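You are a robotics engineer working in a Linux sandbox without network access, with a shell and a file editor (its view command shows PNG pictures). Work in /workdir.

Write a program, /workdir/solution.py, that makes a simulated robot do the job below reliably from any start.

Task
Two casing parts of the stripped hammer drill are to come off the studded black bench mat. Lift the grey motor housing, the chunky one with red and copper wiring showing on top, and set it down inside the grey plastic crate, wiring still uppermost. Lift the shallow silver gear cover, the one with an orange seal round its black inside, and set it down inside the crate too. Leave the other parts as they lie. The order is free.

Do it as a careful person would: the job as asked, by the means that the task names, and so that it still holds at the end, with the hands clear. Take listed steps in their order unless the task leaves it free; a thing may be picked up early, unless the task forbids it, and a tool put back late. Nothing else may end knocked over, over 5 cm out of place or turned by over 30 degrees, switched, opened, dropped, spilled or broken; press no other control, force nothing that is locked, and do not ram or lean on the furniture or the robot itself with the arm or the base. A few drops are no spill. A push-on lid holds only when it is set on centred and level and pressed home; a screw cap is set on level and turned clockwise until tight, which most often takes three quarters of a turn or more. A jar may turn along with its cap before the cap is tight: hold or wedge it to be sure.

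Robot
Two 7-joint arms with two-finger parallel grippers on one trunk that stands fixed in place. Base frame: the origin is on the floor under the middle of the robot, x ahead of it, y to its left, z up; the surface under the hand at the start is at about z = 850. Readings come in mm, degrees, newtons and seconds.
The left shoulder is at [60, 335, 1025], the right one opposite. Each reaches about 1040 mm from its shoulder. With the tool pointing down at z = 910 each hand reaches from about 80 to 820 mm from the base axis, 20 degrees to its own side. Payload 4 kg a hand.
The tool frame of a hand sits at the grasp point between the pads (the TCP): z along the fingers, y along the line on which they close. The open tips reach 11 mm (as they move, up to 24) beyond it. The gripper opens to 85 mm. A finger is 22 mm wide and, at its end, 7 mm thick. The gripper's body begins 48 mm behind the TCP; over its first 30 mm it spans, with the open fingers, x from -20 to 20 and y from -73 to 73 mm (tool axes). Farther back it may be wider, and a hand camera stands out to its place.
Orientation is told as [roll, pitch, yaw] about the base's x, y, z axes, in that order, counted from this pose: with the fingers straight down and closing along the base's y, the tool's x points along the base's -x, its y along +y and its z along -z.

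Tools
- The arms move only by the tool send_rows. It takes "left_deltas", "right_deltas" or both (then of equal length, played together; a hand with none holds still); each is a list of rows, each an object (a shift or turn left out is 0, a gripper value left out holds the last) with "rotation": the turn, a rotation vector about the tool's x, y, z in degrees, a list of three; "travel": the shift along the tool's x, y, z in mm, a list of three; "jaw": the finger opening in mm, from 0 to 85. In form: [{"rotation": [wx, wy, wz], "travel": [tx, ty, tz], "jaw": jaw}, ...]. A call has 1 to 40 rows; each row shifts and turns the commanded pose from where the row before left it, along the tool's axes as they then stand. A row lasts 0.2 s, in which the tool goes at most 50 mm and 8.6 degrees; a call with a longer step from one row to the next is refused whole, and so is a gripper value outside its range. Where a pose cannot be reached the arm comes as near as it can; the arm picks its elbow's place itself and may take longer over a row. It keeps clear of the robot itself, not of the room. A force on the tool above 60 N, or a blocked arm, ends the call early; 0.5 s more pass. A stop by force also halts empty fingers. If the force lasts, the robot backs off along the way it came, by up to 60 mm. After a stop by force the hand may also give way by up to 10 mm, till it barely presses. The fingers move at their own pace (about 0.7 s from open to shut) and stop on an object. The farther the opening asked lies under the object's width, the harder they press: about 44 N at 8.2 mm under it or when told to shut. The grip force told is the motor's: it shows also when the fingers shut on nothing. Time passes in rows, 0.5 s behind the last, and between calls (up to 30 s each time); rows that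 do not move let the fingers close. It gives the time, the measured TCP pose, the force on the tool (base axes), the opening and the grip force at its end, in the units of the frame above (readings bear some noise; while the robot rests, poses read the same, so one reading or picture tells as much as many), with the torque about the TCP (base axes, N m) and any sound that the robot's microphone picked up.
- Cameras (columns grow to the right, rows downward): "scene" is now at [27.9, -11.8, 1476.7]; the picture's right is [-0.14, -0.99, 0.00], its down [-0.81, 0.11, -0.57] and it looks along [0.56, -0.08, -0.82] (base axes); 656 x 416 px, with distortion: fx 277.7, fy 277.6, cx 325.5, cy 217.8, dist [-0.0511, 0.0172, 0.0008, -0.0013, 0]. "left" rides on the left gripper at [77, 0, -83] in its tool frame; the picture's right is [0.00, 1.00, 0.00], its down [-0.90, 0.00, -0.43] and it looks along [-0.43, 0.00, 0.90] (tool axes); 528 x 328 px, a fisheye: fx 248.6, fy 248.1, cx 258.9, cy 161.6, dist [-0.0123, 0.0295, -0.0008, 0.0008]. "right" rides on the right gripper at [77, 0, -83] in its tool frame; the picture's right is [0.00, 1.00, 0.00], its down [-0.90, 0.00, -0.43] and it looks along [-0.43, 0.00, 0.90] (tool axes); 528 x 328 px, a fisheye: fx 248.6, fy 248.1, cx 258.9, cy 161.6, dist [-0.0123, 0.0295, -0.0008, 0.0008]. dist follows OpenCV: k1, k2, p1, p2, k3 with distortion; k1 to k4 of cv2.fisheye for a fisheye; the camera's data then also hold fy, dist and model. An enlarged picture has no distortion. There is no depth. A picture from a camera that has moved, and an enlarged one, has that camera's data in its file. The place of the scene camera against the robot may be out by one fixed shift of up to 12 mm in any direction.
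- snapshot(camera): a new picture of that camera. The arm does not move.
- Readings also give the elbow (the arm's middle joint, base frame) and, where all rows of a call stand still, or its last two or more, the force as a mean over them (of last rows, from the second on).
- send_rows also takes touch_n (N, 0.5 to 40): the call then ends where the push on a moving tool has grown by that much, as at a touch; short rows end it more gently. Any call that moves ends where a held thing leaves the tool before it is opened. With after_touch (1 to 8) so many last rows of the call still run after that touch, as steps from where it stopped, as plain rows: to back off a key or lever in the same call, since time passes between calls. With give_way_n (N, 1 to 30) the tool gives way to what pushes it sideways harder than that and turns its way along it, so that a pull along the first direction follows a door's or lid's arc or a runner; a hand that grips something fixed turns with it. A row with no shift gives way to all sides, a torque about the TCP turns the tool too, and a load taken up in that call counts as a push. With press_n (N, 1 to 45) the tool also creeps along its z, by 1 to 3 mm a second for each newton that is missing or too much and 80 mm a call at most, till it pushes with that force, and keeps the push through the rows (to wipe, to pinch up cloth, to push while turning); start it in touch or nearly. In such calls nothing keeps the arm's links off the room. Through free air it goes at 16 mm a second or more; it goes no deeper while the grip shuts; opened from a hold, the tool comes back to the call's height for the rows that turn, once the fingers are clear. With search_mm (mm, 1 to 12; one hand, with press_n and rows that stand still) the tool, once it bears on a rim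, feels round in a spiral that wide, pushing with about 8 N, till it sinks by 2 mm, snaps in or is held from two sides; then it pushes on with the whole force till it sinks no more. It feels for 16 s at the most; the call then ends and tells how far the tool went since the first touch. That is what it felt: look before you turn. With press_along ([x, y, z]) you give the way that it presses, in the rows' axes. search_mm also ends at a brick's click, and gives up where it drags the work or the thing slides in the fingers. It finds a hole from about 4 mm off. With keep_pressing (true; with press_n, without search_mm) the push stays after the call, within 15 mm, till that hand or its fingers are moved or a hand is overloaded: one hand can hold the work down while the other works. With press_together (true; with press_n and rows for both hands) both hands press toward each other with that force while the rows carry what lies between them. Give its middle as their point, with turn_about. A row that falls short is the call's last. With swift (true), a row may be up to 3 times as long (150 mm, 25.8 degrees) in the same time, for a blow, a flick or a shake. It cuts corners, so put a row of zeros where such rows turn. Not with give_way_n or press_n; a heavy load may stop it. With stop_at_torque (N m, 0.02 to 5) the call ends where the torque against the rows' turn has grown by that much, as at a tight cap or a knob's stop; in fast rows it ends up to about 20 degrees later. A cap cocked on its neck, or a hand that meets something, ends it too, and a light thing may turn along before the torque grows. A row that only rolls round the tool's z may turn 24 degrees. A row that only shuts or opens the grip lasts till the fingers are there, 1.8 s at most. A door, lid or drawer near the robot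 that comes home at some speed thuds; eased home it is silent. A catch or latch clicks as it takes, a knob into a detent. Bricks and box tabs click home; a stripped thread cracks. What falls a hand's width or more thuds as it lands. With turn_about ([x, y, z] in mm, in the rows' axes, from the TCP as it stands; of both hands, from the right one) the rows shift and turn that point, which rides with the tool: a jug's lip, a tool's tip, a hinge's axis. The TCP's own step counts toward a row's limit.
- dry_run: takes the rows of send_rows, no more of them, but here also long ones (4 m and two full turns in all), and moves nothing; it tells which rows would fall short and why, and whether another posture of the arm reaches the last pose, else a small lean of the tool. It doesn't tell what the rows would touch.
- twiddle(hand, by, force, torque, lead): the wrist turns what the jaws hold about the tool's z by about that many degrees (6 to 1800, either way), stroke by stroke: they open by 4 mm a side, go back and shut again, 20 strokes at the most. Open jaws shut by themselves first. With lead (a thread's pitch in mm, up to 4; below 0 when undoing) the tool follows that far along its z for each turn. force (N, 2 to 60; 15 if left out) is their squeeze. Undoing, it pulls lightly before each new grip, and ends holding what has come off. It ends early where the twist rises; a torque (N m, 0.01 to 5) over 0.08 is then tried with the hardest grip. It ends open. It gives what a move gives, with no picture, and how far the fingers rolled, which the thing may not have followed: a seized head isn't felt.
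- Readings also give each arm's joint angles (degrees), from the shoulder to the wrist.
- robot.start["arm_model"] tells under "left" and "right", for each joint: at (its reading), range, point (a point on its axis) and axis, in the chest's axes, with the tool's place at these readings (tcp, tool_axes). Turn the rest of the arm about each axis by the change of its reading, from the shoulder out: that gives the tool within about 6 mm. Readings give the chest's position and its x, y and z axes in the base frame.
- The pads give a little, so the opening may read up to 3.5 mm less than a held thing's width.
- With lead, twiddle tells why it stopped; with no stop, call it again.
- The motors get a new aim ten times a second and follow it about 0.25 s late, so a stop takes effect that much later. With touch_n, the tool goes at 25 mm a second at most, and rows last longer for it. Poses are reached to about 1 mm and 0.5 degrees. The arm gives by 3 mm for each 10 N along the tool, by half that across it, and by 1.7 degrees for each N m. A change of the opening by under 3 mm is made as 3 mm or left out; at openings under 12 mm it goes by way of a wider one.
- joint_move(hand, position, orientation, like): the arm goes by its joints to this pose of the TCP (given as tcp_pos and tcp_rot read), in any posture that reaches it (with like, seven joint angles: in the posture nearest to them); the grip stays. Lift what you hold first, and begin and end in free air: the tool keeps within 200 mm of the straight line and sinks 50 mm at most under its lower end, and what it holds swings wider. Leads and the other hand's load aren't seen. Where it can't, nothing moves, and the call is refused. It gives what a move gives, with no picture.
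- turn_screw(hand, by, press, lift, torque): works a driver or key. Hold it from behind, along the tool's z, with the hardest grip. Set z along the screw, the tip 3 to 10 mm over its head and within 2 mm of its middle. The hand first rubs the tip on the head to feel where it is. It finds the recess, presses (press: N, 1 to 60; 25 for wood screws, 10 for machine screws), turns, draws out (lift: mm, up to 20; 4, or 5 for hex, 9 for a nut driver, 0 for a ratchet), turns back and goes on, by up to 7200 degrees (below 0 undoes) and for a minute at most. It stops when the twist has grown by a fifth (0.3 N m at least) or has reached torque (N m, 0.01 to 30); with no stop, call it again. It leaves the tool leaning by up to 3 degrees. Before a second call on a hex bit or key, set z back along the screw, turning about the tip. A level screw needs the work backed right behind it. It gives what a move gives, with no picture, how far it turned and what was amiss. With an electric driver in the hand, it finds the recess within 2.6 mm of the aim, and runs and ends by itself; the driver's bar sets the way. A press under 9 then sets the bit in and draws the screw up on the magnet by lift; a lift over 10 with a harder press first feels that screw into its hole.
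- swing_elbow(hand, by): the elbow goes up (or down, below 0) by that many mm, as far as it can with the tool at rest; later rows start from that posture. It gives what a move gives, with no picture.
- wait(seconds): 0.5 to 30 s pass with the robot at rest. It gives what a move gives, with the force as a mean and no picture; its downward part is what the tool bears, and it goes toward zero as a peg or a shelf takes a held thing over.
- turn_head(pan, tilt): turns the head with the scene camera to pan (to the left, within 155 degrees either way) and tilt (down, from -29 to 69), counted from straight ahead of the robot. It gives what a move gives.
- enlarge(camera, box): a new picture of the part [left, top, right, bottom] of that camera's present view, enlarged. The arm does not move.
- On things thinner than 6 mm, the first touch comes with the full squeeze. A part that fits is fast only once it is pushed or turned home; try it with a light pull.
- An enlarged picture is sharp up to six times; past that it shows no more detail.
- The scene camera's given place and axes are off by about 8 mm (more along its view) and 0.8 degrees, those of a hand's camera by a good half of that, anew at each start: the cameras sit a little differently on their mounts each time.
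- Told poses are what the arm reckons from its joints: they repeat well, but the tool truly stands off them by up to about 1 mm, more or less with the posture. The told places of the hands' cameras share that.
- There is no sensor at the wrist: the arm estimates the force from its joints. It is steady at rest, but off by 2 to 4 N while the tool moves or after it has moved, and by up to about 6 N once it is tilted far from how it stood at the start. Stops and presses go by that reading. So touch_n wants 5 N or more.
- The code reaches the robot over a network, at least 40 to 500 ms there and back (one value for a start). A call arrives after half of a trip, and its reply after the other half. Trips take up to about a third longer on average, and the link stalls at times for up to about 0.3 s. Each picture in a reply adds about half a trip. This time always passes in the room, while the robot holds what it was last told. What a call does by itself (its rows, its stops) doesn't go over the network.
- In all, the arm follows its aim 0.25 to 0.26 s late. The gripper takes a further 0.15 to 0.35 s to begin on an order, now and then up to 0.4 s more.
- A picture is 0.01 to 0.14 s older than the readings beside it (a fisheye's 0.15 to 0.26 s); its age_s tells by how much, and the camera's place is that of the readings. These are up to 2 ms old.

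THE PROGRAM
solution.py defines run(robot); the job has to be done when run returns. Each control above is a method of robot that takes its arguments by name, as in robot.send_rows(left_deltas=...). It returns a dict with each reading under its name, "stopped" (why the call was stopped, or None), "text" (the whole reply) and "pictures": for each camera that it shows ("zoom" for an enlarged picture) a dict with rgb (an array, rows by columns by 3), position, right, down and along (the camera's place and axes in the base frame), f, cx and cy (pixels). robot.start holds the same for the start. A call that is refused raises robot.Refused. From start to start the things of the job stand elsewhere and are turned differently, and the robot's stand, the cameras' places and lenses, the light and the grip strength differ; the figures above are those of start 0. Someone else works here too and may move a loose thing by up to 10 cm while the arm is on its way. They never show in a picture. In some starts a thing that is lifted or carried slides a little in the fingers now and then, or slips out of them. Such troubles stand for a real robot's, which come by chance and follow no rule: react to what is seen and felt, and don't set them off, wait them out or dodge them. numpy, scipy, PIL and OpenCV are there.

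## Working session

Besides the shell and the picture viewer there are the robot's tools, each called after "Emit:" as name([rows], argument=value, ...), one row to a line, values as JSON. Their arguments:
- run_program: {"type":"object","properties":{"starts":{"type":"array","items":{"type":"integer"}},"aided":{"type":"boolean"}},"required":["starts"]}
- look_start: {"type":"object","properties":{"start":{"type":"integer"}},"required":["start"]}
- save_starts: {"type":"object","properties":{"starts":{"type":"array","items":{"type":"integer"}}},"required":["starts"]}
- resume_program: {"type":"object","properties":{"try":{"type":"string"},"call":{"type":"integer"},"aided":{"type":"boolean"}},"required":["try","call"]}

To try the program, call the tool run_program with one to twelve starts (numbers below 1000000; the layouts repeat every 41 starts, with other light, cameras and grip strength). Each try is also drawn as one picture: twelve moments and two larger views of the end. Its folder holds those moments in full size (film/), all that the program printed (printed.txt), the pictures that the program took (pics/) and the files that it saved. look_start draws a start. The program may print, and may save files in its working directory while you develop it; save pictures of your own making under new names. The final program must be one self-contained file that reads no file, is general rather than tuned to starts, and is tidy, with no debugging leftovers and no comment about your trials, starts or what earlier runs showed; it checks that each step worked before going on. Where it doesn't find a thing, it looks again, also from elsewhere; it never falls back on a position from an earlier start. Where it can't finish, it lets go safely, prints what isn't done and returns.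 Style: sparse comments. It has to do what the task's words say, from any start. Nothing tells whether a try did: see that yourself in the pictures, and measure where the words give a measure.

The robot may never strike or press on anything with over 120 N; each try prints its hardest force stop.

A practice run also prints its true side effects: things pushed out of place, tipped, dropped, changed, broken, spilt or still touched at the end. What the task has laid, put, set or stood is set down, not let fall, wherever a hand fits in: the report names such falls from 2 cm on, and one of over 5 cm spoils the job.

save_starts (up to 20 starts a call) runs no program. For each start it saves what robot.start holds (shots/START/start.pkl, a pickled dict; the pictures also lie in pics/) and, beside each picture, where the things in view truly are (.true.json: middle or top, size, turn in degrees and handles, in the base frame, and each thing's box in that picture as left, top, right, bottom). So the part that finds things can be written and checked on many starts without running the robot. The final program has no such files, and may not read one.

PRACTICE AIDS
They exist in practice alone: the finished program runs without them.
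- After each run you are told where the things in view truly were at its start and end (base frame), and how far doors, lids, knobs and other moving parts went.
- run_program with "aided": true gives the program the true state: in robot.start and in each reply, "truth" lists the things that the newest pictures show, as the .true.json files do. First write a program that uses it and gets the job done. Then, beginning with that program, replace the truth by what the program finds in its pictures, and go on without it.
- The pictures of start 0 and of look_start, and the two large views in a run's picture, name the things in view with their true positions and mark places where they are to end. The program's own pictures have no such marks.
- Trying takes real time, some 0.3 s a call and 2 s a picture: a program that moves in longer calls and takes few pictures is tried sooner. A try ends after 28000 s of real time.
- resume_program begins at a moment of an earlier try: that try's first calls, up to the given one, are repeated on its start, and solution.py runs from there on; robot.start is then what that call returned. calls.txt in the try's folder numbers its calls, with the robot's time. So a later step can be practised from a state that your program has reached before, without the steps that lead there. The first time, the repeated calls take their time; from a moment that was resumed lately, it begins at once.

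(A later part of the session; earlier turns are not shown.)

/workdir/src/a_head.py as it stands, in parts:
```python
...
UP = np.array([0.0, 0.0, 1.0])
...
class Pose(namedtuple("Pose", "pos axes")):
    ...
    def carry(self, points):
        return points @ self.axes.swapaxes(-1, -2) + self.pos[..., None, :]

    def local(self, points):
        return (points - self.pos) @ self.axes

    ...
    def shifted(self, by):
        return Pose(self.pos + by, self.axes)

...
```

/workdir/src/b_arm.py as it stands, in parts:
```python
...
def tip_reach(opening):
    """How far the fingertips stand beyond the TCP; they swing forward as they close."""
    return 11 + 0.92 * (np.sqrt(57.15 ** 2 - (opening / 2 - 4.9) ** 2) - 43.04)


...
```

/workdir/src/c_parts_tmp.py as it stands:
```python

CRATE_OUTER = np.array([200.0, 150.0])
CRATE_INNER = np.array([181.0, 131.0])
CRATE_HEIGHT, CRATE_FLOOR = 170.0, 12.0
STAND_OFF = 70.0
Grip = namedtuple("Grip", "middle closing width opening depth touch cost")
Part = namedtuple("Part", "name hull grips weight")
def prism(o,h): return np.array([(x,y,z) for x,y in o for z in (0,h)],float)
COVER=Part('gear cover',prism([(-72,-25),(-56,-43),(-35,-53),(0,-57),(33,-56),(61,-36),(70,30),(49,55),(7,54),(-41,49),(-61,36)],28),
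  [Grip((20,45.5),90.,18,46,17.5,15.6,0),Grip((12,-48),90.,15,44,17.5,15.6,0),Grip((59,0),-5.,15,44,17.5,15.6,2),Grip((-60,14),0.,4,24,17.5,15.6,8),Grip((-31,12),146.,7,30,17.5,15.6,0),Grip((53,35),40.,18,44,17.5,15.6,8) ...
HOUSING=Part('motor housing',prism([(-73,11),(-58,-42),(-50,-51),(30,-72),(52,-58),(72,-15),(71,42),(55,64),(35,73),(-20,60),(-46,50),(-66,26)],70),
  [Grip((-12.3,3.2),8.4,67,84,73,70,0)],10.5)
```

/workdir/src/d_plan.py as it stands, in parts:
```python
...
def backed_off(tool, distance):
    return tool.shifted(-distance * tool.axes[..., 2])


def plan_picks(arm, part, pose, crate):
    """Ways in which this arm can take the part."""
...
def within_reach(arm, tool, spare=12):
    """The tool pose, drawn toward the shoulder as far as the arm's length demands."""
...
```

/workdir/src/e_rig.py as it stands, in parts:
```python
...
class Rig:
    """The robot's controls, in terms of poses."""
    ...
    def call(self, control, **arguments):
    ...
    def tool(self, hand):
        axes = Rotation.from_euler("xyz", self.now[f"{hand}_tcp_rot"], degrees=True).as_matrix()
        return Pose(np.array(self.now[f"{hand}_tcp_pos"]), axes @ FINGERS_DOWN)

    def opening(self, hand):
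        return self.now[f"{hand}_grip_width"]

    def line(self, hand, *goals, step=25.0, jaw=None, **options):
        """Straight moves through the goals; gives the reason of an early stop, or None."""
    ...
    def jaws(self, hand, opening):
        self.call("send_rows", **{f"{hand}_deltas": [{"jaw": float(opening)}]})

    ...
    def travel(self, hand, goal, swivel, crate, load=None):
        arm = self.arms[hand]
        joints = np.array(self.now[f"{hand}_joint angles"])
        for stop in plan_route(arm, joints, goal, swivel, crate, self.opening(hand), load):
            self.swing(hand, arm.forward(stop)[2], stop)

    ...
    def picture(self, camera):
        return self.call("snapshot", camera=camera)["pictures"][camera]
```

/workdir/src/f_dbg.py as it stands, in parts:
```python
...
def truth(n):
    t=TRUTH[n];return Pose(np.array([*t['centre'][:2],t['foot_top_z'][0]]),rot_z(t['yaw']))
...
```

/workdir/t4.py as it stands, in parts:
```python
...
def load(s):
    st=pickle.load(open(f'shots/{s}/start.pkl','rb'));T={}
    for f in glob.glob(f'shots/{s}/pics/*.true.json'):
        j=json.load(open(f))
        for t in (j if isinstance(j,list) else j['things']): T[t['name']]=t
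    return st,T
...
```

Emit:
run_program(starts=[0,2,7,11,14], aided=true)

```text
start 0: the program ran to its end; ended at 45 s after 20 calls; force stops 0; side effects: flange screw was pushed out of place; motor housing was dropped, not set down; motor housing was let fall 13 cm into its place; picture: runs/012_start0/film.png
truly, at the start (base frame, mm): motor housing middle [822.0, 186.0, 894.0], turned -90.0 degrees; parts crate top [390.0, -330.0, 862.0], turned -90.0 degrees; gear cover middle [849.0, -136.0, 865.0], turned -120.0 degrees; finished-work crate middle [390.0, -330.0, 935.0], turned -90.0 degrees; hammer cord middle [580.0, 426.0, 862.0]; small digital scale tare button middle [389.0, 635.0, 759.0], slid to -0.0 (shut 0.0, open 2.0); cord clamp middle [654.0, 380.0, 853.0], turned -90.0 degrees; small digital scale middle [475.0, 690.0, 749.0], turned -90.0 degrees; hammer plug middle [537.0, 265.0, 866.0], turned -60.0 degrees; oval bearing flange middle [739.0, 359.0, 856.0], turned -90.0 degrees; wired suppressor middle [765.0, 395.0, 857.0], turned -90.0 degrees; hammer rear handle middle [828.0, 484.0, 879.0], turned -90.0 degrees; long hex bolt middle [718.0, 283.0, 856.0], turned -116.0 degrees; hammer trigger middle [843.0, 443.0, 883.0], slid to -0.0 (shut 0.0, open 5.0); rubber grommet middle [794.0, 364.0, 857.0], turned -62.0 degrees; hammer gear case middle [620.0, 6.0, 894.0], turned -67.0 degrees
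truly, at the end (base frame, mm): motor housing middle [789.0, 148.0, 901.0], turned -97.0 degrees; parts crate top [390.0, -330.0, 862.0], turned -90.0 degrees; gear cover middle [849.0, -136.0, 865.0], turned -120.0 degrees; hammer armature middle [640.0, 160.0, 893.0], turned to 50.8 degrees (shut 0.0, open 360.0); finished-work crate middle [390.0, -330.0, 935.0], turned -90.0 degrees; flange screw middle [762.0, 138.0, 855.0], turned -55.0 degrees; ribbed clamp block middle [759.0, 277.0, 858.0], turned -90.0 degrees; long hex bolt middle [718.0, 283.0, 856.0], turned -116.0 degrees; crank gear in the case middle [562.0, 101.0, 917.0], turned to 10.2 degrees (shut 0.0, open 360.0); oval bearing flange middle [739.0, 359.0, 856.0], turned -90.0 degrees; hammer gear case middle [625.0, 5.0, 894.0], turned -63.0 degrees; rubber grommet middle [794.0, 364.0, 857.0], turned -62.0 degrees; cordless detail sander middle [1029.0, 232.0, 1081.0], turned 5.0 degrees; hammer side handle middle [889.0, 337.0, 869.0], turned -90.0 degrees; hammer plug middle [537.0, 265.0, 866.0], turned -60.0 degrees; 150 mm driver bit middle [948.0, 145.0, 853.0], turned -75.0 degrees
truly, parts that move: small digital scale tare button slides from 0 (shut) to 2 (open) mm: -0 at the start, -0 to -0 on the way, -0 at the end; hammer trigger slides from 0 (shut) to 5 (open) mm: -0 at the start, -0 to -0 on the way, -0 at the end; hammer armature turns from 0 (shut) to 360 (open) degrees: -0 at the start, -0 to 50.8 on the way, 50.8 at the end; sander switch slides from 0 (shut) to 7 (open) mm: 0 at the start, 0 to 0 on the way, 0 at the end; crank gear in the case turns from 0 (shut) to 360 (open) degrees: -0 at the start, -0 to 10.2 on the way, 10.2 at the end
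corners [[27.2, 11.0, 70.9], [-52.4, -0.4, 66.0]] 80.6 0.1
corners [[23.3, 10.1, 72.1], [-45.7, -0.4, 68.7]] 69.9 43.1
44.9 send_rows left [746.9, 195.9, 1084.7] [3.3, 42.4, -168.8] F [-3.3, -1.9, -0.3] [-0.07, -0.53, 0.17] w 0.0 32.9 q [56, 45, 79, 78, -54, 49, 12] stopped in row 3 (left hand): the held thing left the tool; the commanded pose is now the measured one 
43.0 13 [([-32, 10, 36], 7), ([-32, 10, 37], 8), ([-32, 10, 37], 9), ([-32, 10, 38], 9), ([-31, 9, 37], 9), ([-31, 10, 37], 10), ([-31, 10, 37], 9), ([-31, 10, 37], 10), ([-31, 10, 37], 10), ([-33, 10, 40], 12), ([-33, 10, 40], 12), ([-33, 10, 40], 12), ([-100, 46, 160], 10)] [789.0, 148.0, 901.0]

start 2: the program ran to its end; ended at 26 s after 11 calls; force stops 0; side effects: motor housing was dropped, not set down; motor housing was let fall 14 cm into its place; picture: runs/012_start2/film.png
truly, at the start (base frame, mm): motor housing middle [772.0, 236.0, 894.0], turned -90.0 degrees; parts crate top [409.0, -325.0, 862.0], turned 178.0 degrees; gear cover middle [778.0, -46.0, 865.0], turned -90.0 degrees; hammer cord middle [530.0, 476.0, 862.0]; finished-work crate middle [409.0, -325.0, 935.0], turned 178.0 degrees; cord clamp middle [604.0, 430.0, 853.0], turned -90.0 degrees; hammer plug middle [487.0, 315.0, 866.0], turned -60.0 degrees; small digital scale tare button middle [339.0, 685.0, 759.0], slid to -0.0 (shut 0.0, open 2.0); 27 mm case screw middle [652.0, 395.0, 854.0], turned 81.0 degrees; small digital scale middle [425.0, 740.0, 749.0], turned -90.0 degrees; oval bearing flange middle [689.0, 409.0, 856.0], turned -90.0 degrees; wired suppressor middle [715.0, 445.0, 857.0], turned -90.0 degrees; hammer rear handle middle [778.0, 534.0, 879.0], turned -90.0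 degrees; long hex bolt middle [668.0, 333.0, 856.0], turned -116.0 degrees; hammer trigger middle [793.0, 493.0, 883.0], slid to -0.0 (shut 0.0, open 5.0); rubber grommet middle [744.0, 414.0, 857.0], turned -62.0 degrees
truly, at the end (base frame, mm): motor housing middle [877.0, 228.0, 898.0], turned -106.0 degrees; parts crate top [409.0, -325.0, 862.0], turned 178.0 degrees; gear cover middle [778.0, -46.0, 865.0], turned -90.0 degrees; cordless detail sander middle [979.0, 282.0, 1081.0], turned 5.0 degrees; ribbed clamp block middle [709.0, 327.0, 858.0], turned -90.0 degrees; finished-work crate middle [409.0, -325.0, 935.0], turned 178.0 degrees; hammer armature middle [596.0, 209.0, 893.0], turned to -0.0 degrees (shut 0.0, open 360.0); flange screw middle [741.0, 136.0, 856.0], turned -150.0 degrees; long hex bolt middle [668.0, 333.0, 856.0], turned -116.0 degrees; 150 mm driver bit middle [899.0, 195.0, 853.0], turned -75.0 degrees; hammer side handle middle [839.0, 387.0, 869.0], turned -90.0 degrees; rubber grommet middle [744.0, 414.0, 857.0], turned -62.0 degrees; motor cover middle [826.0, 87.0, 873.0], turned -91.0 degrees; oval bearing flange middle [689.0, 409.0, 856.0], turned -90.0 degrees; flange screw middle [692.0, 94.0, 856.0], turned 94.0 degrees; 27 mm case screw middle [652.0, 395.0, 854.0], turned 81.0 degrees
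truly, parts that move: small digital scale tare button slides from 0 (shut) to 2 (open) mm: -0 at the start, -0 to -0 on the way, -0 at the end; hammer trigger slides from 0 (shut) to 5 (open) mm: -0 at the start, -0 to -0 on the way, -0 at the end; hammer armature turns from 0 (shut) to 360 (open) degrees: -0 at the start, -0 to -0 on the way, -0 at the end; crank gear in the case turns from 0 (shut) to 360 (open) degrees: -0 at the start, -0 to -0 on the way, -0 at the end
corners [[26.7, 11.5, 71.7], [-52.6, 0.1, 66.8]] 80.3 0.4
corners [[22.6, 9.1, 72.3], [-46.4, -1.3, 68.7]] 69.9 43.1
25.5 send_rows left [750.7, 249.0, 1092.8] [3.0, 27.8, -169.7] F [-1.2, 1.2, -1.6] [-0.14, -0.1, 0.09] w 0.0 30.5 q [37, 44, 68, 58, -47, 72, 7] stopped in row 5 (left hand): the held thing left the tool; the commanded pose is now the measured one ['heard: thud']
28.0 4 [([-26, 10, 43], 9), ([-26, 10, 43], 9), ([-26, 10, 44], 9), ([16, 31, 230], 1)] [877.0, 228.0, 898.0]

start 7: the program ran to its end; ended at 26 s after 10 calls; force stops 0; side effects: none; picture: runs/012_start7/film.png
truly, at the start (base frame, mm): motor housing middle [822.0, 236.0, 894.0], turned -90.0 degrees; parts crate top [363.0, -343.0, 862.0], turned 90.0 degrees; gear cover middle [828.0, -46.0, 865.0], turned -90.0 degrees; hammer cord middle [580.0, 476.0, 862.0]; finished-work crate middle [363.0, -343.0, 935.0], turned 90.0 degrees; cord clamp middle [654.0, 430.0, 853.0], turned -90.0 degrees; small digital scale tare button middle [389.0, 685.0, 759.0], slid to -0.0 (shut 0.0, open 2.0); hammer plug middle [537.0, 315.0, 866.0], turned -60.0 degrees; small digital scale middle [475.0, 740.0, 749.0], turned -90.0 degrees; 27 mm case screw middle [702.0, 395.0, 854.0], turned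 81.0 degrees; oval bearing flange middle [739.0, 409.0, 856.0], turned -90.0 degrees; wired suppressor middle [765.0, 445.0, 857.0], turned -90.0 degrees; long hex bolt middle [718.0, 333.0, 856.0], turned -116.0 degrees; rubber grommet middle [794.0, 414.0, 857.0], turned -62.0 degrees; hammer rear handle middle [828.0, 534.0, 879.0], turned -90.0 degrees; hammer trigger middle [843.0, 493.0, 883.0], slid to -0.0 (shut 0.0, open 5.0)
truly, at the end (base frame, mm): motor housing middle [841.0, 242.0, 894.0], turned -93.0 degrees; parts crate top [363.0, -343.0, 862.0], turned 90.0 degrees; gear cover middle [828.0, -46.0, 865.0], turned -90.0 degrees; hammer armature middle [646.0, 209.0, 893.0], turned to -0.0 degrees (shut 0.0, open 360.0); crank gear in the case middle [564.0, 156.0, 917.0], turned to -0.0 degrees (shut 0.0, open 360.0); finished-work crate middle [363.0, -343.0, 935.0], turned 90.0 degrees; long hex bolt middle [718.0, 333.0, 856.0], turned -116.0 degrees; ribbed clamp block middle [759.0, 327.0, 858.0], turned -90.0 degrees; hammer gear case middle [620.0, 56.0, 894.0], turned -67.0 degrees; hammer plug middle [537.0, 315.0, 866.0], turned -60.0 degrees; 27 mm case screw middle [702.0, 395.0, 854.0], turned 81.0 degrees; flange screw middle [791.0, 136.0, 856.0], turned -150.0 degrees; flange screw middle [742.0, 94.0, 856.0], turned 94.0 degrees; oval bearing flange middle [739.0, 409.0, 856.0], turned -90.0 degrees; cord clamp middle [654.0, 430.0, 853.0], turned -90.0 degrees; rubber grommet middle [794.0, 414.0, 857.0], turned -62.0 degrees
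truly, parts that move: small digital scale tare button slides from 0 (shut) to 2 (open) mm: -0 at the start, -0 to -0 on the way, -0 at the end; hammer trigger slides from 0 (shut) to 5 (open) mm: -0 at the start, -0 to -0 on the way, -0 at the end; hammer armature turns from 0 (shut) to 360 (open) degrees: -0 at the start, -0 to -0 on the way, -0 at the end; crank gear in the case turns from 0 (shut) to 360 (open) degrees: -0 at the start, -0 to -0 on the way, -0 at the end
corners [[26.9, 11.5, 71.4], [-52.4, 0.1, 66.1]] 80.3 0.2
corners [[22.7, 9.0, 71.5], [-46.4, -1.1, 68.3]] 69.9 37.1
21.0 send_rows left [824.7, 249.7, 970.0] [3.4, 40.1, -169.3] F [3.5, -1.2, 0.5] [0.13, 0.29, 0.07] w 24.4 2.0 q [37, 53, 59, 72, -59, 40, 18] stopped in row 4 (left hand): the held thing left the tool; the commanded pose is now the measured one 
40.0 3 [([-38, 7, 68], 0), ([-82, 3, 182], 0), ([-9, 18, 246], 0)] [841.0, 242.0, 894.0]

start 11: the program ran to its end; ended at 49 s after 23 calls; force stops 0; side effects: motor housing is still touched; picture: runs/012_start11/film.png
truly, at the start (base frame, mm): motor housing middle [822.0, 186.0, 894.0], turned -90.0 degrees; parts crate top [344.0, -362.0, 862.0], turned -176.0 degrees; gear cover middle [884.0, -133.0, 865.0], turned 71.0 degrees; crank gear in the case middle [564.0, 106.0, 917.0], turned to -0.0 degrees (shut 0.0, open 360.0); finished-work crate middle [344.0, -362.0, 935.0], turned -176.0 degrees; hammer gear case middle [620.0, 6.0, 894.0], turned -67.0 degrees; hammer armature middle [646.0, 159.0, 893.0], turned to -0.0 degrees (shut 0.0, open 360.0); hammer plug middle [537.0, 265.0, 866.0], turned -60.0 degrees; flange screw middle [742.0, 44.0, 856.0], turned 94.0 degrees; flange screw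 middle [767.0, 13.0, 856.0], turned 178.0 degrees; flange screw middle [791.0, 86.0, 856.0], turned -150.0 degrees; long hex bolt middle [718.0, 283.0, 856.0], turned -116.0 degrees; press ram middle [690.0, -620.0, 1042.0], slid to 0.0 (shut 0.0, open 32.0); ribbed clamp block middle [759.0, 277.0, 858.0], turned -90.0 degrees; face gear middle [405.0, -660.0, 857.0], turned -90.0 degrees; 27 mm case screw middle [702.0, 345.0, 854.0], turned 81.0 degrees
truly, at the end (base frame, mm): motor housing middle [789.0, 183.0, 1033.0], turned -92.0 degrees; parts crate top [344.0, -362.0, 862.0], turned -176.0 degrees; gear cover middle [884.0, -133.0, 865.0], turned 71.0 degrees; finished-work crate middle [344.0, -362.0, 935.0], turned -176.0 degrees; hammer armature middle [646.0, 159.0, 893.0], turned to -0.0 degrees (shut 0.0, open 360.0); ribbed clamp block middle [759.0, 277.0, 858.0], turned -90.0 degrees; flange screw middle [791.0, 86.0, 856.0], turned -150.0 degrees; long hex bolt middle [718.0, 283.0, 856.0], turned -116.0 degrees; cordless detail sander middle [1029.0, 232.0, 1081.0], turned 5.0 degrees; flange screw middle [742.0, 44.0, 856.0], turned 94.0 degrees; oval bearing flange middle [739.0, 359.0, 856.0], turned -90.0 degrees; rubber grommet middle [794.0, 364.0, 857.0], turned -62.0 degrees; 150 mm driver bit middle [948.0, 145.0, 853.0], turned -75.0 degrees; 22 mm case screw middle [719.0, 352.0, 854.0], turned 163.0 degrees; motor cover middle [875.0, 37.0, 873.0], turned -90.0 degrees; 27 mm case screw middle [702.0, 345.0, 854.0], turned 81.0 degrees
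truly, parts that move: crank gear in the case turns from 0 (shut) to 360 (open) degrees: -0 at the start, -0 to -0 on the way, -0 at the end; hammer armature turns from 0 (shut) to 360 (open) degrees: -0 at the start, -0 to -0 on the way, -0 at the end; press ram slides from 0 (shut) to 32 (open) mm: 0 at the start, 0 to 0 on the way, 0 at the end; sander switch slides from 0 (shut) to 7 (open) mm: 0 at the start, 0 to 0 on the way, 0 at the end
corners [[26.1, 11.2, 71.8], [-53.4, -0.5, 67.6]] 80.5 0.3
corners [[22.8, 9.5, 72.2], [-46.4, -0.5, 68.5]] 70.0 29.2
43.0 16 [([-31, 10, 38], 12), ([-31, 10, 39], 12), ([-31, 10, 38], 12), ([-31, 10, 39], 12), ([-31, 10, 38], 12), ([-31, 11, 39], 12), ([-31, 11, 39], 12), ([-31, 10, 39], 12), ([-31, 10, 39], 12), ([-31, 10, 39], 12), ([-31, 10, 39], 12), ([-30, 10, 39], 13), ([-31, 10, 39], 13), ([-30, 11, 40], 13), ([-31, 10, 39], 13), ([-31, 10, 40], 13)] [789.0, 183.0, 1033.0]

start 14: the program ran to its end; ended at 34 s after 15 calls; force stops 0; side effects: motor housing was dropped, not set down; motor housing was let fall 11 cm into its place; picture: runs/012_start14/film.png
truly, at the start (base frame, mm): motor housing middle [822.0, 136.0, 894.0], turned -90.0 degrees; parts crate top [390.0, -380.0, 862.0], turned -90.0 degrees; gear cover middle [839.0, -176.0, 865.0], turned 105.0 degrees; finished-work crate middle [390.0, -380.0, 935.0], turned -90.0 degrees; crank gear in the case middle [564.0, 56.0, 917.0], turned to -0.0 degrees (shut 0.0, open 360.0); hammer gear case middle [620.0, -44.0, 894.0], turned -67.0 degrees; press ram middle [690.0, -670.0, 1042.0], slid to 0.0 (shut 0.0, open 32.0); hammer armature middle [646.0, 109.0, 893.0], turned to -0.0 degrees (shut 0.0, open 360.0);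 hammer plug middle [537.0, 215.0, 866.0], turned -60.0 degrees; face gear middle [405.0, -710.0, 857.0], turned -90.0 degrees; flange screw middle [742.0, -6.0, 856.0], turned 94.0 degrees; nail brush middle [885.0, -540.0, 867.0], turned 0.0 degrees; flange screw middle [767.0, -37.0, 856.0], turned 178.0 degrees; bit case lid middle [919.0, -420.0, 870.0], turned to -0.0 degrees (shut 0.0, open 170.0)
truly, at the end (base frame, mm): motor housing middle [773.0, 150.0, 918.0], turned -129.0 degrees; parts crate top [390.0, -380.0, 862.0], turned -90.0 degrees; gear cover middle [839.0, -176.0, 865.0], turned 105.0 degrees; finished-work crate middle [390.0, -380.0, 935.0], turned -90.0 degrees; hammer armature middle [645.0, 110.0, 893.0], turned to -2.4 degrees (shut 0.0, open 360.0); ribbed clamp block middle [759.0, 227.0, 858.0], turned -90.0 degrees; long hex bolt middle [718.0, 233.0, 856.0], turned -116.0 degrees; flange screw middle [791.0, 36.0, 856.0], turned -150.0 degrees; crank gear in the case middle [563.0, 55.0, 917.0], turned to -0.5 degrees (shut 0.0, open 360.0); flange screw middle [742.0, -6.0, 856.0], turned 94.0 degrees; oval bearing flange middle [739.0, 309.0, 856.0], turned -90.0 degrees; 27 mm case screw middle [702.0, 295.0, 854.0], turned 81.0 degrees; 22 mm case screw middle [719.0, 302.0, 854.0], turned 163.0 degrees; cordless detail sander middle [1029.0, 182.0, 1081.0], turned 5.0 degrees; rubber grommet middle [794.0, 314.0, 857.0], turned -62.0 degrees; hammer gear case middle [622.0, -44.0, 894.0], turned -66.0 degrees
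truly, parts that move: crank gear in the case turns from 0 (shut) to 360 (open) degrees: -0 at the start, -0.5 to -0 on the way, -0.5 at the end; press ram slides from 0 (shut) to 32 (open) mm: 0 at the start, 0 to 0 on the way, 0 at the end; hammer armature turns from 0 (shut) to 360 (open) degrees: -0 at the start, -2.4 to -0 on the way, -2.4 at the end; bit case lid turns from 0 (shut) to 170 (open) degrees: -0 at the start, -0 to -0 on the way, -0 at the end; sander switch slides from 0 (shut) to 7 (open) mm: 0 at the start, 0 to 0 on the way, 0 at the end
corners [[26.6, 11.3, 71.7], [-53.0, -0.2, 67.1]] 80.5 0.4
corners [[22.8, 9.3, 72.9], [-45.5, -1.4, 70.0]] 69.2 34.8
34.4 send_rows left [763.8, 144.1, 1081.4] [3.7, 45.2, -169.1] F [1.5, -0.3, 0.6] [0.21, 0.14, 0.03] w 0.0 19.4 q [58, 48, 77, 75, -53, 46, 5] stopped in row 6 (left hand): the held thing left the tool; the commanded pose is now the measured one 
46.0 8 [([-31, 10, 39], 12), ([-31, 10, 39], 12), ([-32, 10, 38], 12), ([-34, 10, 40], 13), ([-35, 9, 40], 12), ([-35, 9, 39], 11), ([-34, 9, 40], 11), ([-109, -12, 122], 31)] [773.0, 150.0, 918.0]
```

```bash
cd /workdir/src; cp f_exp.py f_exp_h.py; cat > f_exp.py <<'E'
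def run2(robot):
    rig=Rig(robot)
    for t in robot.start['truth']: TRUTH[t['name']]=t
    h='right';arm=rig.arms[h];N='gear cover';p=truth(N);cr=truth('finished-work crate')
    pk=max(plan_picks(arm,COVER,p,cr),key=lambda p:p.score);g=pk.grip
    out=[]
    def rel(tag):
        t=TRUTH[N];T=rig.tool(h)
        out.append((*T.local(np.array(t['centre'],float)).round().astype(int).tolist(),t['tilt'],rig.opening(h)))
        return rig.opening(h)>1.5
    def corners():
        t=rig.tool(h);w=rig.opening(h)
        print('corners',p.local(t.carry(np.array([[-11,s*w/2,tip_reach(w)] for s in(1,-1)]))).round(1).tolist(),w,rig.now[h+'_grip_force'])
    t=rig.tool(h);rig.line(h,t.shifted(max(1170-t.pos[2],1)*UP),step=45)
    v=within_reach(arm,backed_off(pk.tool,70).shifted(40*UP));rig.travel(h,v,pk.swivel,cr);rig.picture(h)
    if np.linalg.norm(truth(N).pos-p.pos)>3:
        print('MOVED',truth(N));p=truth(N);pk=max(plan_picks(arm,COVER,p,cr),key=lambda p:p.score);g=pk.grip
    rig.line(h,backed_off(pk.tool,40),backed_off(pk.tool,10),jaw=g.opening,step=15)
    rig.line(h,backed_off(pk.tool,-10),step=2,touch_n=6);corners()
    t=rig.tool(h);z=p.local(t.carry(np.array([[-11,0,tip_reach(rig.opening(h))]])))[0,2]
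    rig.line(h,pk.tool.shifted(UP*np.clip(z+1-g.depth,-3,2)))
    rig.jaws(h,0);corners();rel(0)
    rig.line(h,rig.tool(h).shifted(30*UP),step=8);rel('lift')
    rig.line(h,within_reach(arm,backed_off(rig.tool(h),40).shifted(40*UP)),step=15);rel('up')
    a=rig.tool(h);b=a.shifted(np.array([-20.,0,100]))
    for k in range(14):
        rig.line(h,(b,a)[k%2],step=20)
        if not rel(k): break
    print(g,pk.tilt,len(out),out,TRUTH[N]['centre'])
E
cat a_head.py c_parts_tmp.py b_arm.py d_plan.py e_rig.py f_dbg.py f_exp.py > ../solution.py; cat ../runs/012_start7/calls.txt
```

```text
1 8.9 s joint_move
2 9.4 s snapshot
3 11.3 s send_rows
4 12.7 s send_rows
5 15.6 s send_rows
6 16.7 s send_rows
7 18.8 s send_rows
8 21.0 s send_rows
9 23.8 s send_rows
10 25.9 s send_rows
```

Emit:
run_program(starts=[2,7,13,14], aided=true)

```text
start 2: the program ran to its end; ended at 24 s after 10 calls; force stops 0; side effects: gear cover was dragged, not carried; picture: runs/013_start2/film.png
truly, at the start (base frame, mm): motor housing middle [772.0, 236.0, 894.0], turned -90.0 degrees; parts crate top [409.0, -325.0, 862.0], turned 178.0 degrees; gear cover middle [778.0, -46.0, 865.0], turned -90.0 degrees; hammer cord middle [530.0, 476.0, 862.0]; finished-work crate middle [409.0, -325.0, 935.0], turned 178.0 degrees; cord clamp middle [604.0, 430.0, 853.0], turned -90.0 degrees; hammer plug middle [487.0, 315.0, 866.0], turned -60.0 degrees; small digital scale tare button middle [339.0, 685.0, 759.0], slid to -0.0 (shut 0.0, open 2.0); 27 mm case screw middle [652.0, 395.0, 854.0], turned 81.0 degrees; small digital scale middle [425.0, 740.0, 749.0], turned -90.0 degrees; oval bearing flange middle [689.0, 409.0, 856.0], turned -90.0 degrees; wired suppressor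 middle [715.0, 445.0, 857.0], turned -90.0 degrees; hammer rear handle middle [778.0, 534.0, 879.0], turned -90.0 degrees; long hex bolt middle [668.0, 333.0, 856.0], turned -116.0 degrees; hammer trigger middle [793.0, 493.0, 883.0], slid to -0.0 (shut 0.0, open 5.0); rubber grommet middle [744.0, 414.0, 857.0], turned -62.0 degrees
truly, at the end (base frame, mm): motor housing middle [772.0, 236.0, 894.0], turned -90.0 degrees; parts crate top [409.0, -325.0, 862.0], turned 178.0 degrees; gear cover middle [757.0, -132.0, 865.0], turned -81.0 degrees; hammer cord middle [530.0, 476.0, 862.0]; wire snap ring middle [669.0, -36.0, 851.0], turned -90.0 degrees; flange screw middle [717.0, 63.0, 856.0], turned 178.0 degrees; flange screw middle [642.0, 48.0, 856.0], turned 115.0 degrees; flange screw middle [692.0, 94.0, 856.0], turned 94.0 degrees; cord clamp middle [604.0, 430.0, 853.0], turned -90.0 degrees; motor cover middle [825.0, 87.0, 873.0], turned -90.0 degrees; 160 mm driver bit middle [835.0, 102.0, 853.0], turned 87.0 degrees; bit case lid middle [869.0, -320.0, 870.0], turned to -0.0 degrees (shut 0.0, open 170.0); flange screw middle [741.0, 136.0, 856.0], turned -150.0 degrees; green bit case middle [870.0, -320.0, 858.0], turned 94.0 degrees; 22 mm case screw middle [659.0, 435.0, 854.0], turned -22.0 degrees; 20 mm case screw middle [665.0, 439.0, 854.0], turned 159.0 degrees
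truly, parts that move: small digital scale tare button slides from 0 (shut) to 2 (open) mm: -0 at the start, -0 to -0 on the way, -0 at the end; hammer trigger slides from 0 (shut) to 5 (open) mm: -0 at the start, -0 to -0 on the way, -0 at the end; bit case lid turns from 0 (shut) to 170 (open) degrees: -0 at the start, -0 to -0 on the way, -0 at the end
corners [[80.2, -5.7, 20.8], [36.4, -1.7, 20.6]] 44.0 0.0
corners [[58.4, -2.0, 26.3], [58.4, -2.0, 26.3]] 0.0 33.5
19.7 send_rows right [778.9, -105.8, 915.4] [-0.4, 15.8, 175.1] F [0.4, -0.6, 1.6] [-0.11, 0.24, 0.02] w 0.0 35.7 q [20, 59, 0, 36, 7, 71, -26] stopped in row 3 (right hand): the held thing left the tool; the commanded pose is now the measured one 
Grip(middle=(59, 0), closing=-5.0, width=15, opening=44, depth=17.5, touch=15.6, cost=2) 16.0 4 [(-30, 29, 30, 0, 0.0), (-33, 28, 43, 0, 0.0), (-43, 29, 121, 0, 0.0), (-50, 27, 208, 0, 0.0)] [757.0, -132.0, 865.0]

start 7: the program ran to its end; ended at 26 s after 10 calls; force stops 0; side effects: gear cover was dragged, not carried; picture: runs/013_start7/film.png
truly, at the start (base frame, mm): motor housing middle [822.0, 236.0, 894.0], turned -90.0 degrees; parts crate top [363.0, -343.0, 862.0], turned 90.0 degrees; gear cover middle [828.0, -46.0, 865.0], turned -90.0 degrees; hammer cord middle [580.0, 476.0, 862.0]; finished-work crate middle [363.0, -343.0, 935.0], turned 90.0 degrees; cord clamp middle [654.0, 430.0, 853.0], turned -90.0 degrees; small digital scale tare button middle [389.0, 685.0, 759.0], slid to -0.0 (shut 0.0, open 2.0); hammer plug middle [537.0, 315.0, 866.0], turned -60.0 degrees; small digital scale middle [475.0, 740.0, 749.0], turned -90.0 degrees; 27 mm case screw middle [702.0, 395.0, 854.0], turned 81.0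 degrees; oval bearing flange middle [739.0, 409.0, 856.0], turned -90.0 degrees; wired suppressor middle [765.0, 445.0, 857.0], turned -90.0 degrees; long hex bolt middle [718.0, 333.0, 856.0], turned -116.0 degrees; rubber grommet middle [794.0, 414.0, 857.0], turned -62.0 degrees; hammer rear handle middle [828.0, 534.0, 879.0], turned -90.0 degrees; hammer trigger middle [843.0, 493.0, 883.0], slid to -0.0 (shut 0.0, open 5.0)
truly, at the end (base frame, mm): motor housing middle [822.0, 236.0, 894.0], turned -90.0 degrees; parts crate top [363.0, -343.0, 862.0], turned 90.0 degrees; gear cover middle [773.0, -107.0, 865.0], turned -84.0 degrees; hammer cord middle [580.0, 476.0, 862.0]; wire snap ring middle [719.0, -36.0, 851.0], turned -90.0 degrees; flange screw middle [767.0, 63.0, 856.0], turned 178.0 degrees; flange screw middle [692.0, 48.0, 856.0], turned 115.0 degrees; cord clamp middle [654.0, 430.0, 853.0], turned -90.0 degrees; small digital scale tare button middle [389.0, 685.0, 759.0], slid to -0.0 (shut 0.0, open 2.0); flange screw middle [742.0, 94.0, 856.0], turned 94.0 degrees; hammer plug middle [537.0, 315.0, 866.0], turned -60.0 degrees; motor cover middle [875.0, 87.0, 873.0], turned -90.0 degrees; 160 mm driver bit middle [885.0, 102.0, 853.0], turned 87.0 degrees; small digital scale middle [475.0, 740.0, 749.0], turned -90.0 degrees; 22 mm case screw middle [708.0, 435.0, 854.0], turned -22.0 degrees; bit case lid middle [919.0, -320.0, 870.0], turned to -0.0 degrees (shut 0.0, open 170.0)
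truly, parts that move: small digital scale tare button slides from 0 (shut) to 2 (open) mm: -0 at the start, -0 to -0 on the way, -0 at the end; hammer trigger slides from 0 (shut) to 5 (open) mm: -0 at the start, -0 to -0 on the way, -0 at the end; bit case lid turns from 0 (shut) to 170 (open) degrees: -0 at the start, -0 to -0 on the way, -0 at the end
corners [[81.0, -7.8, 25.0], [36.7, -3.7, 25.1]] 44.5 0.0
corners [[58.1, -2.7, 25.8], [58.1, -2.7, 25.8]] 0.0 27.6
21.6 send_rows right [823.4, -104.9, 916.0] [0.1, 25.1, 175.1] F [-0.7, -0.2, -0.5] [0.05, -0.21, 0.08] w 0.0 30.3 q [20, 60, -1, 38, 13, 60, -30] stopped in row 3 (right hand): the held thing left the tool; the commanded pose is now the measured one 
Grip(middle=(59, 0), closing=-5.0, width=15, opening=44, depth=17.5, touch=15.6, cost=2) 25.0 4 [(-62, 7, 10, 0, 0.0), (-67, 6, 25, 0, 0.0), (-84, 6, 102, 0, 0.0), (-109, 5, 201, 0, 0.0)] [773.0, -107.0, 865.0]

start 13: the program ran to its end; ended at 25 s after 10 calls; force stops 0; side effects: gear cover was dragged, not carried; picture: runs/013_start13/film.png
truly, at the start (base frame, mm): motor housing middle [872.0, 136.0, 894.0], turned -90.0 degrees; parts crate top [366.0, -290.0, 862.0], turned 88.0 degrees; gear cover middle [921.0, -174.0, 865.0], turned 86.0 degrees; finished-work crate middle [366.0, -290.0, 935.0], turned 88.0 degrees; small digital scale tare button middle [439.0, 585.0, 759.0], slid to -0.0 (shut 0.0, open 2.0); hammer cord middle [630.0, 376.0, 862.0]; hammer gear case middle [670.0, -44.0, 894.0], turned -67.0 degrees; crank gear in the case middle [614.0, 56.0, 917.0], turned to -0.0 degrees (shut 0.0, open 360.0); small digital scale middle [525.0, 640.0, 749.0], turned -90.0 degrees
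truly, at the end (base frame, mm): motor housing middle [872.0, 136.0, 894.0], turned -90.0 degrees; parts crate top [366.0, -290.0, 862.0], turned 88.0 degrees; gear cover middle [991.0, -155.0, 865.0], turned 79.0 degrees; flange screw middle [817.0, -37.0, 856.0], turned 178.0 degrees; bit case lid middle [969.0, -420.0, 870.0], turned to -0.0 degrees (shut 0.0, open 170.0); green bit case middle [970.0, -420.0, 858.0], turned 94.0 degrees; flange screw middle [792.0, -6.0, 856.0], turned 94.0 degrees; motor cover middle [925.0, -13.0, 873.0], turned -90.0 degrees; 160 mm driver bit middle [935.0, 2.0, 853.0], turned 87.0 degrees; flange screw middle [841.0, 36.0, 856.0], turned -150.0 degrees; shift lever middle [1122.0, -241.0, 861.0], turned -90.0 degrees; blue screw tray middle [1122.0, -241.0, 865.0], turned -76.0 degrees; hammer gear case middle [670.0, -44.0, 894.0], turned -67.0 degrees; thin 185 mm driver bit middle [1004.0, 29.0, 853.0], turned 111.0 degrees; nail brush middle [935.0, -540.0, 867.0], turned 0.0 degrees; small digital scale tare button middle [439.0, 585.0, 759.0], slid to -0.0 (shut 0.0, open 2.0)
truly, parts that move: small digital scale tare button slides from 0 (shut) to 2 (open) mm: -0 at the start, -0 to -0 on the way, -0 at the end; crank gear in the case turns from 0 (shut) to 360 (open) degrees: -0 at the start, -0 to -0 on the way, -0 at the end; bit case lid turns from 0 (shut) to 170 (open) degrees: -0 at the start, -0 to -0 on the way, -0 at the end; hammer armature turns from 0 (shut) to 360 (open) degrees: -0 at the start, -0 to -0 on the way, -0 at the end
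corners [[-70.9, 10.4, 9.2], [-46.8, 10.4, 9.3]] 24.1 0.1
corners [[-59.8, 16.6, 14.8], [-59.8, 16.6, 14.8]] 0.0 16.3
Grip(middle=(-60, 14), closing=0.0, width=4, opening=24, depth=17.5, touch=15.6, cost=8) 40.0 4 [(54, -83, 79, 0, 0.0), (35, -84, 102, 0, 0.0), (10, -83, 172, 0, 0.0), (-39, -84, 262, 0, 0.0)] [991.0, -155.0, 865.0]

start 14: the program ran to its end; ended at 50 s after 23 calls; force stops 0; side effects: gear cover is still touched; picture: runs/013_start14/film.png
truly, at the start (base frame, mm): motor housing middle [822.0, 136.0, 894.0], turned -90.0 degrees; parts crate top [390.0, -380.0, 862.0], turned -90.0 degrees; gear cover middle [839.0, -176.0, 865.0], turned 105.0 degrees; finished-work crate middle [390.0, -380.0, 935.0], turned -90.0 degrees; crank gear in the case middle [564.0, 56.0, 917.0], turned to -0.0 degrees (shut 0.0, open 360.0); hammer gear case middle [620.0, -44.0, 894.0], turned -67.0 degrees; press ram middle [690.0, -670.0, 1042.0], slid to 0.0 (shut 0.0, open 32.0); hammer armature middle [646.0, 109.0, 893.0], turned to -0.0 degrees (shut 0.0, open 360.0); hammer plug middle [537.0, 215.0, 866.0], turned -60.0 degrees; face gear middle [405.0, -710.0, 857.0], turned -90.0 degrees; flange screw middle [742.0, -6.0, 856.0], turned 94.0 degrees; nail brush middle [885.0, -540.0, 867.0], turned 0.0 degrees; flange screw middle [767.0, -37.0, 856.0], turned 178.0 degrees; bit case lid middle [919.0, -420.0, 870.0], turned to -0.0 degrees (shut 0.0, open 170.0)
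truly, at the end (base frame, mm): motor housing middle [822.0, 136.0, 894.0], turned -90.0 degrees; parts crate top [390.0, -380.0, 862.0], turned -90.0 degrees; gear cover middle [824.0, -173.0, 967.0], turned 105.0 degrees; flange screw middle [767.0, -37.0, 856.0], turned 178.0 degrees; flange screw middle [742.0, -6.0, 856.0], turned 94.0 degrees; 160 mm driver bit middle [885.0, 2.0, 853.0], turned 87.0 degrees; motor cover middle [875.0, -13.0, 873.0], turned -90.0 degrees; bit case lid middle [919.0, -420.0, 870.0], turned to -0.0 degrees (shut 0.0, open 170.0); crank gear in the case middle [564.0, 56.0, 917.0], turned to -0.0 degrees (shut 0.0, open 360.0); green bit case middle [920.0, -420.0, 858.0], turned 94.0 degrees; flange screw middle [791.0, 36.0, 856.0], turned -150.0 degrees; shift lever middle [1072.0, -241.0, 861.0], turned -90.0 degrees; blue screw tray middle [1072.0, -241.0, 865.0], turned -76.0 degrees; thin 185 mm driver bit middle [954.0, 29.0, 853.0], turned 111.0 degrees; hammer gear case middle [620.0, -44.0, 894.0], turned -67.0 degrees; hammer armature middle [646.0, 109.0, 893.0], turned to -0.0 degrees (shut 0.0, open 360.0)
truly, parts that move: crank gear in the case turns from 0 (shut) to 360 (open) degrees: -0 at the start, -0 to -0 on the way, -0 at the end; press ram slides from 0 (shut) to 32 (open) mm: 0 at the start, 0 to 0 on the way, 0 at the end; hammer armature turns from 0 (shut) to 360 (open) degrees: -0 at the start, -0 to -0 on the way, -0 at the end; bit case lid turns from 0 (shut) to 170 (open) degrees: -0 at the start, -0 to -0 on the way, -0 at the end
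corners [[-42.3, 21.4, 17.0], [-17.8, 5.0, 17.0]] 29.5 0.3
corners [[-31.1, 15.7, 17.8], [-26.6, 12.6, 17.8]] 5.5 33.9
Grip(middle=(-31, 12), closing=146.0, width=7, opening=30, depth=17.5, touch=15.6, cost=0) 22.0 17 [(-16, -31, 24, 0, 5.5), (-17, -31, 29, 8, 5.2), (-17, -30, 28, 8, 5.2), (-17, -31, 29, 8, 5.2), (-17, -30, 29, 8, 5.2), (-17, -31, 28, 8, 5.2), (-17, -31, 29, 8, 5.2), (-17, -30, 29, 8, 5.2), (-17, -30, 28, 8, 5.2), (-17, -31, 29, 9, 5.2), (-16, -30, 29, 8, 5.2), (-18, -30, 29, 9, 5.2), (-17, -30, 29, 9, 5.2), (-17, -31, 28, 8, 5.2), (-17, -31, 29, 9, 5.2), (-17, -31, 29, 9, 5.2), (-17, -30, 30, 9, 5.2)] [824.0, -173.0, 966.0]
```

View /workdir/runs/013_start2/film.png

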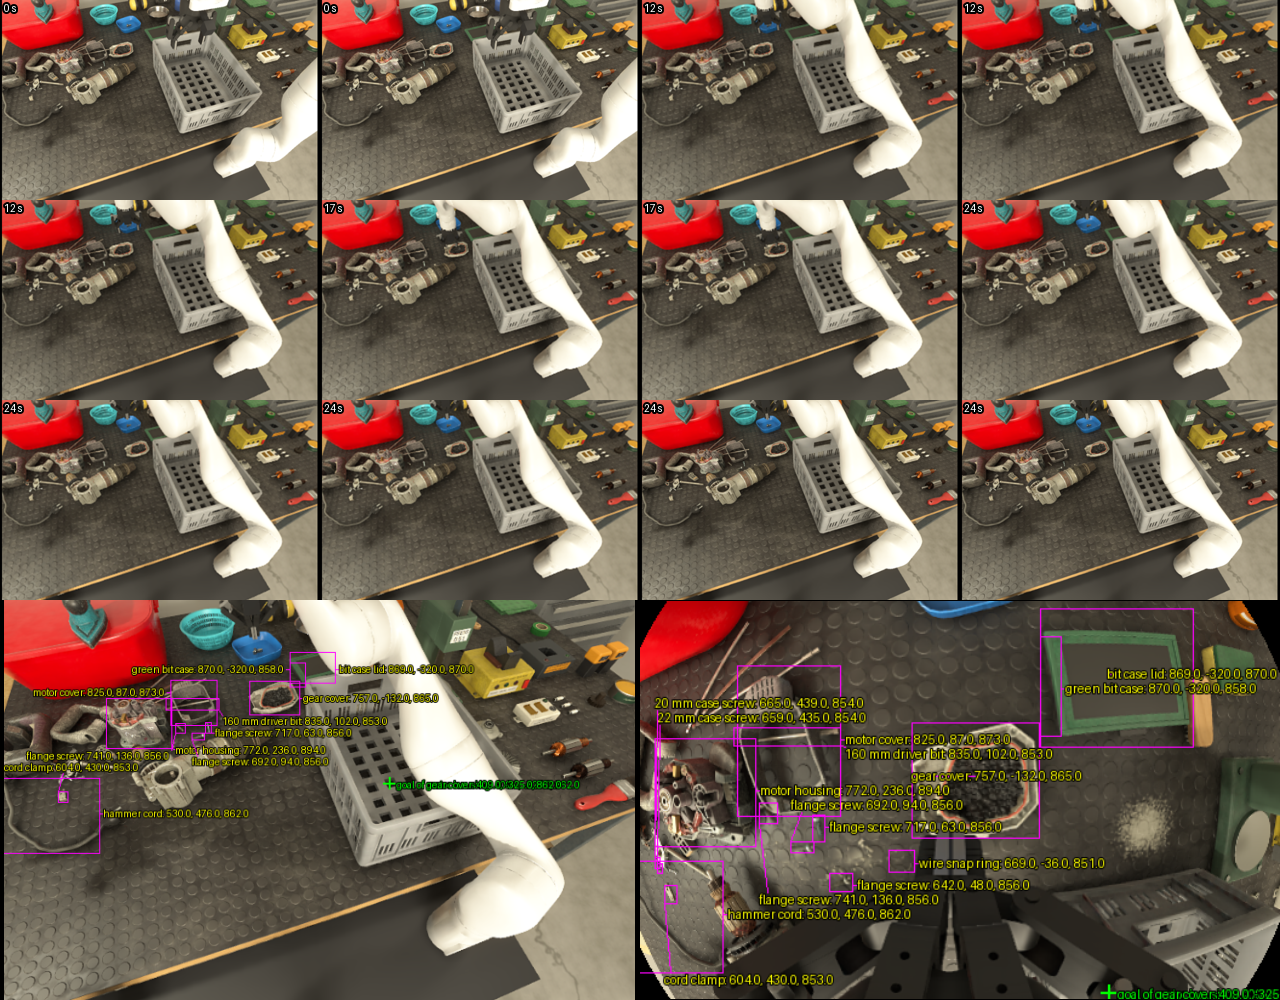

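```bash
cd /workdir; cat runs/013_start2/calls.txt; ls runs/013_start2/pics runs/013_start2/film; python3 - <<'E'
import pickle
for s in (2,7,13):
    P=pickle.load(open(f'runs/013_start{s}/pics.pkl','rb'))
    for p in P: print(s,p[0],p[3]['time_s'],p[3]['right_tcp_pos'],p[4]['gear cover'])
E
```

```text
1 1.9 s send_rows
2 12.0 s joint_move
3 12.1 s snapshot
4 14.2 s send_rows
5 16.2 s send_rows
6 17.1 s send_rows
7 18.7 s send_rows
8 19.7 s send_rows
9 21.5 s send_rows
10 23.8 s send_rows
runs/013_start2/film:
00_0s.png
01_0s.png
02_12s.png
03_12s.png
04_12s.png
05_17s.png
06_17s.png
07_24s.png
08_24s.png
09_24s.png
10_24s.png
11_24s.png

runs/013_start2/pics:
000_left.json
000_left.png
000_right.json
000_right.png
000_scene.json
000_scene.png
004_right.json
004_right.png
2 right 12.0 [759.2, -103.8, 1000.9] {'name': 'gear cover', 'centre': [778.0, -46.0, 865.0], 'size': [141.0, 113.0, 31.0], 'yaw': -90.0, 'tilt': 0, 'foot_top_z': [850.0, 881.0]}
7 right 11.5 [795.4, -101.5, 996.7] {'name': 'gear cover', 'centre': [828.0, -46.0, 865.0], 'size': [141.0, 113.0, 31.0], 'yaw': -90.0, 'tilt': 0, 'foot_top_z': [850.0, 881.0]}
13 right 11.5 [847.7, -228.8, 986.2] {'name': 'gear cover', 'centre': [921.0, -174.0, 865.0], 'size': [141.0, 113.0, 31.0], 'yaw': 86.0, 'tilt': 0, 'foot_top_z': [850.0, 881.0]}
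```

```bash
cd /workdir/src; python3 - <<'E'
s=open('f_exp.py').read()
a=s.index("    if np.linalg.norm(truth(N)");b=s.index("    rig.line(h,backed_off(pk.tool,-10)")
s=s[:a]+'''    for d in (90,70,50,30,15):
        rig.line(h,backed_off(pk.tool,d),jaw=g.opening,step=15)
        if np.linalg.norm(truth(N).pos-p.pos)>3:
            print('MOVED',d,rig.tool(h).pos,p.pos,truth(N).pos);rig.call('wait',seconds=1);p=truth(N);print(p.pos);pk=max(plan_picks(arm,COVER,p,cr),key=lambda p:p.score);g=pk.grip
            rig.line(h,rig.tool(h).shifted(30*UP));rig.travel(h,backed_off(pk.tool,70),pk.swivel,cr)
    rig.line(h,backed_off(pk.tool,10),jaw=g.opening,step=15)
'''+s[b:]
open('f_exp.py','w').write(s)
E
cat a_head.py c_parts_tmp.py b_arm.py d_plan.py e_rig.py f_dbg.py f_exp.py > ../solution.py
```

```text
(no output)
```

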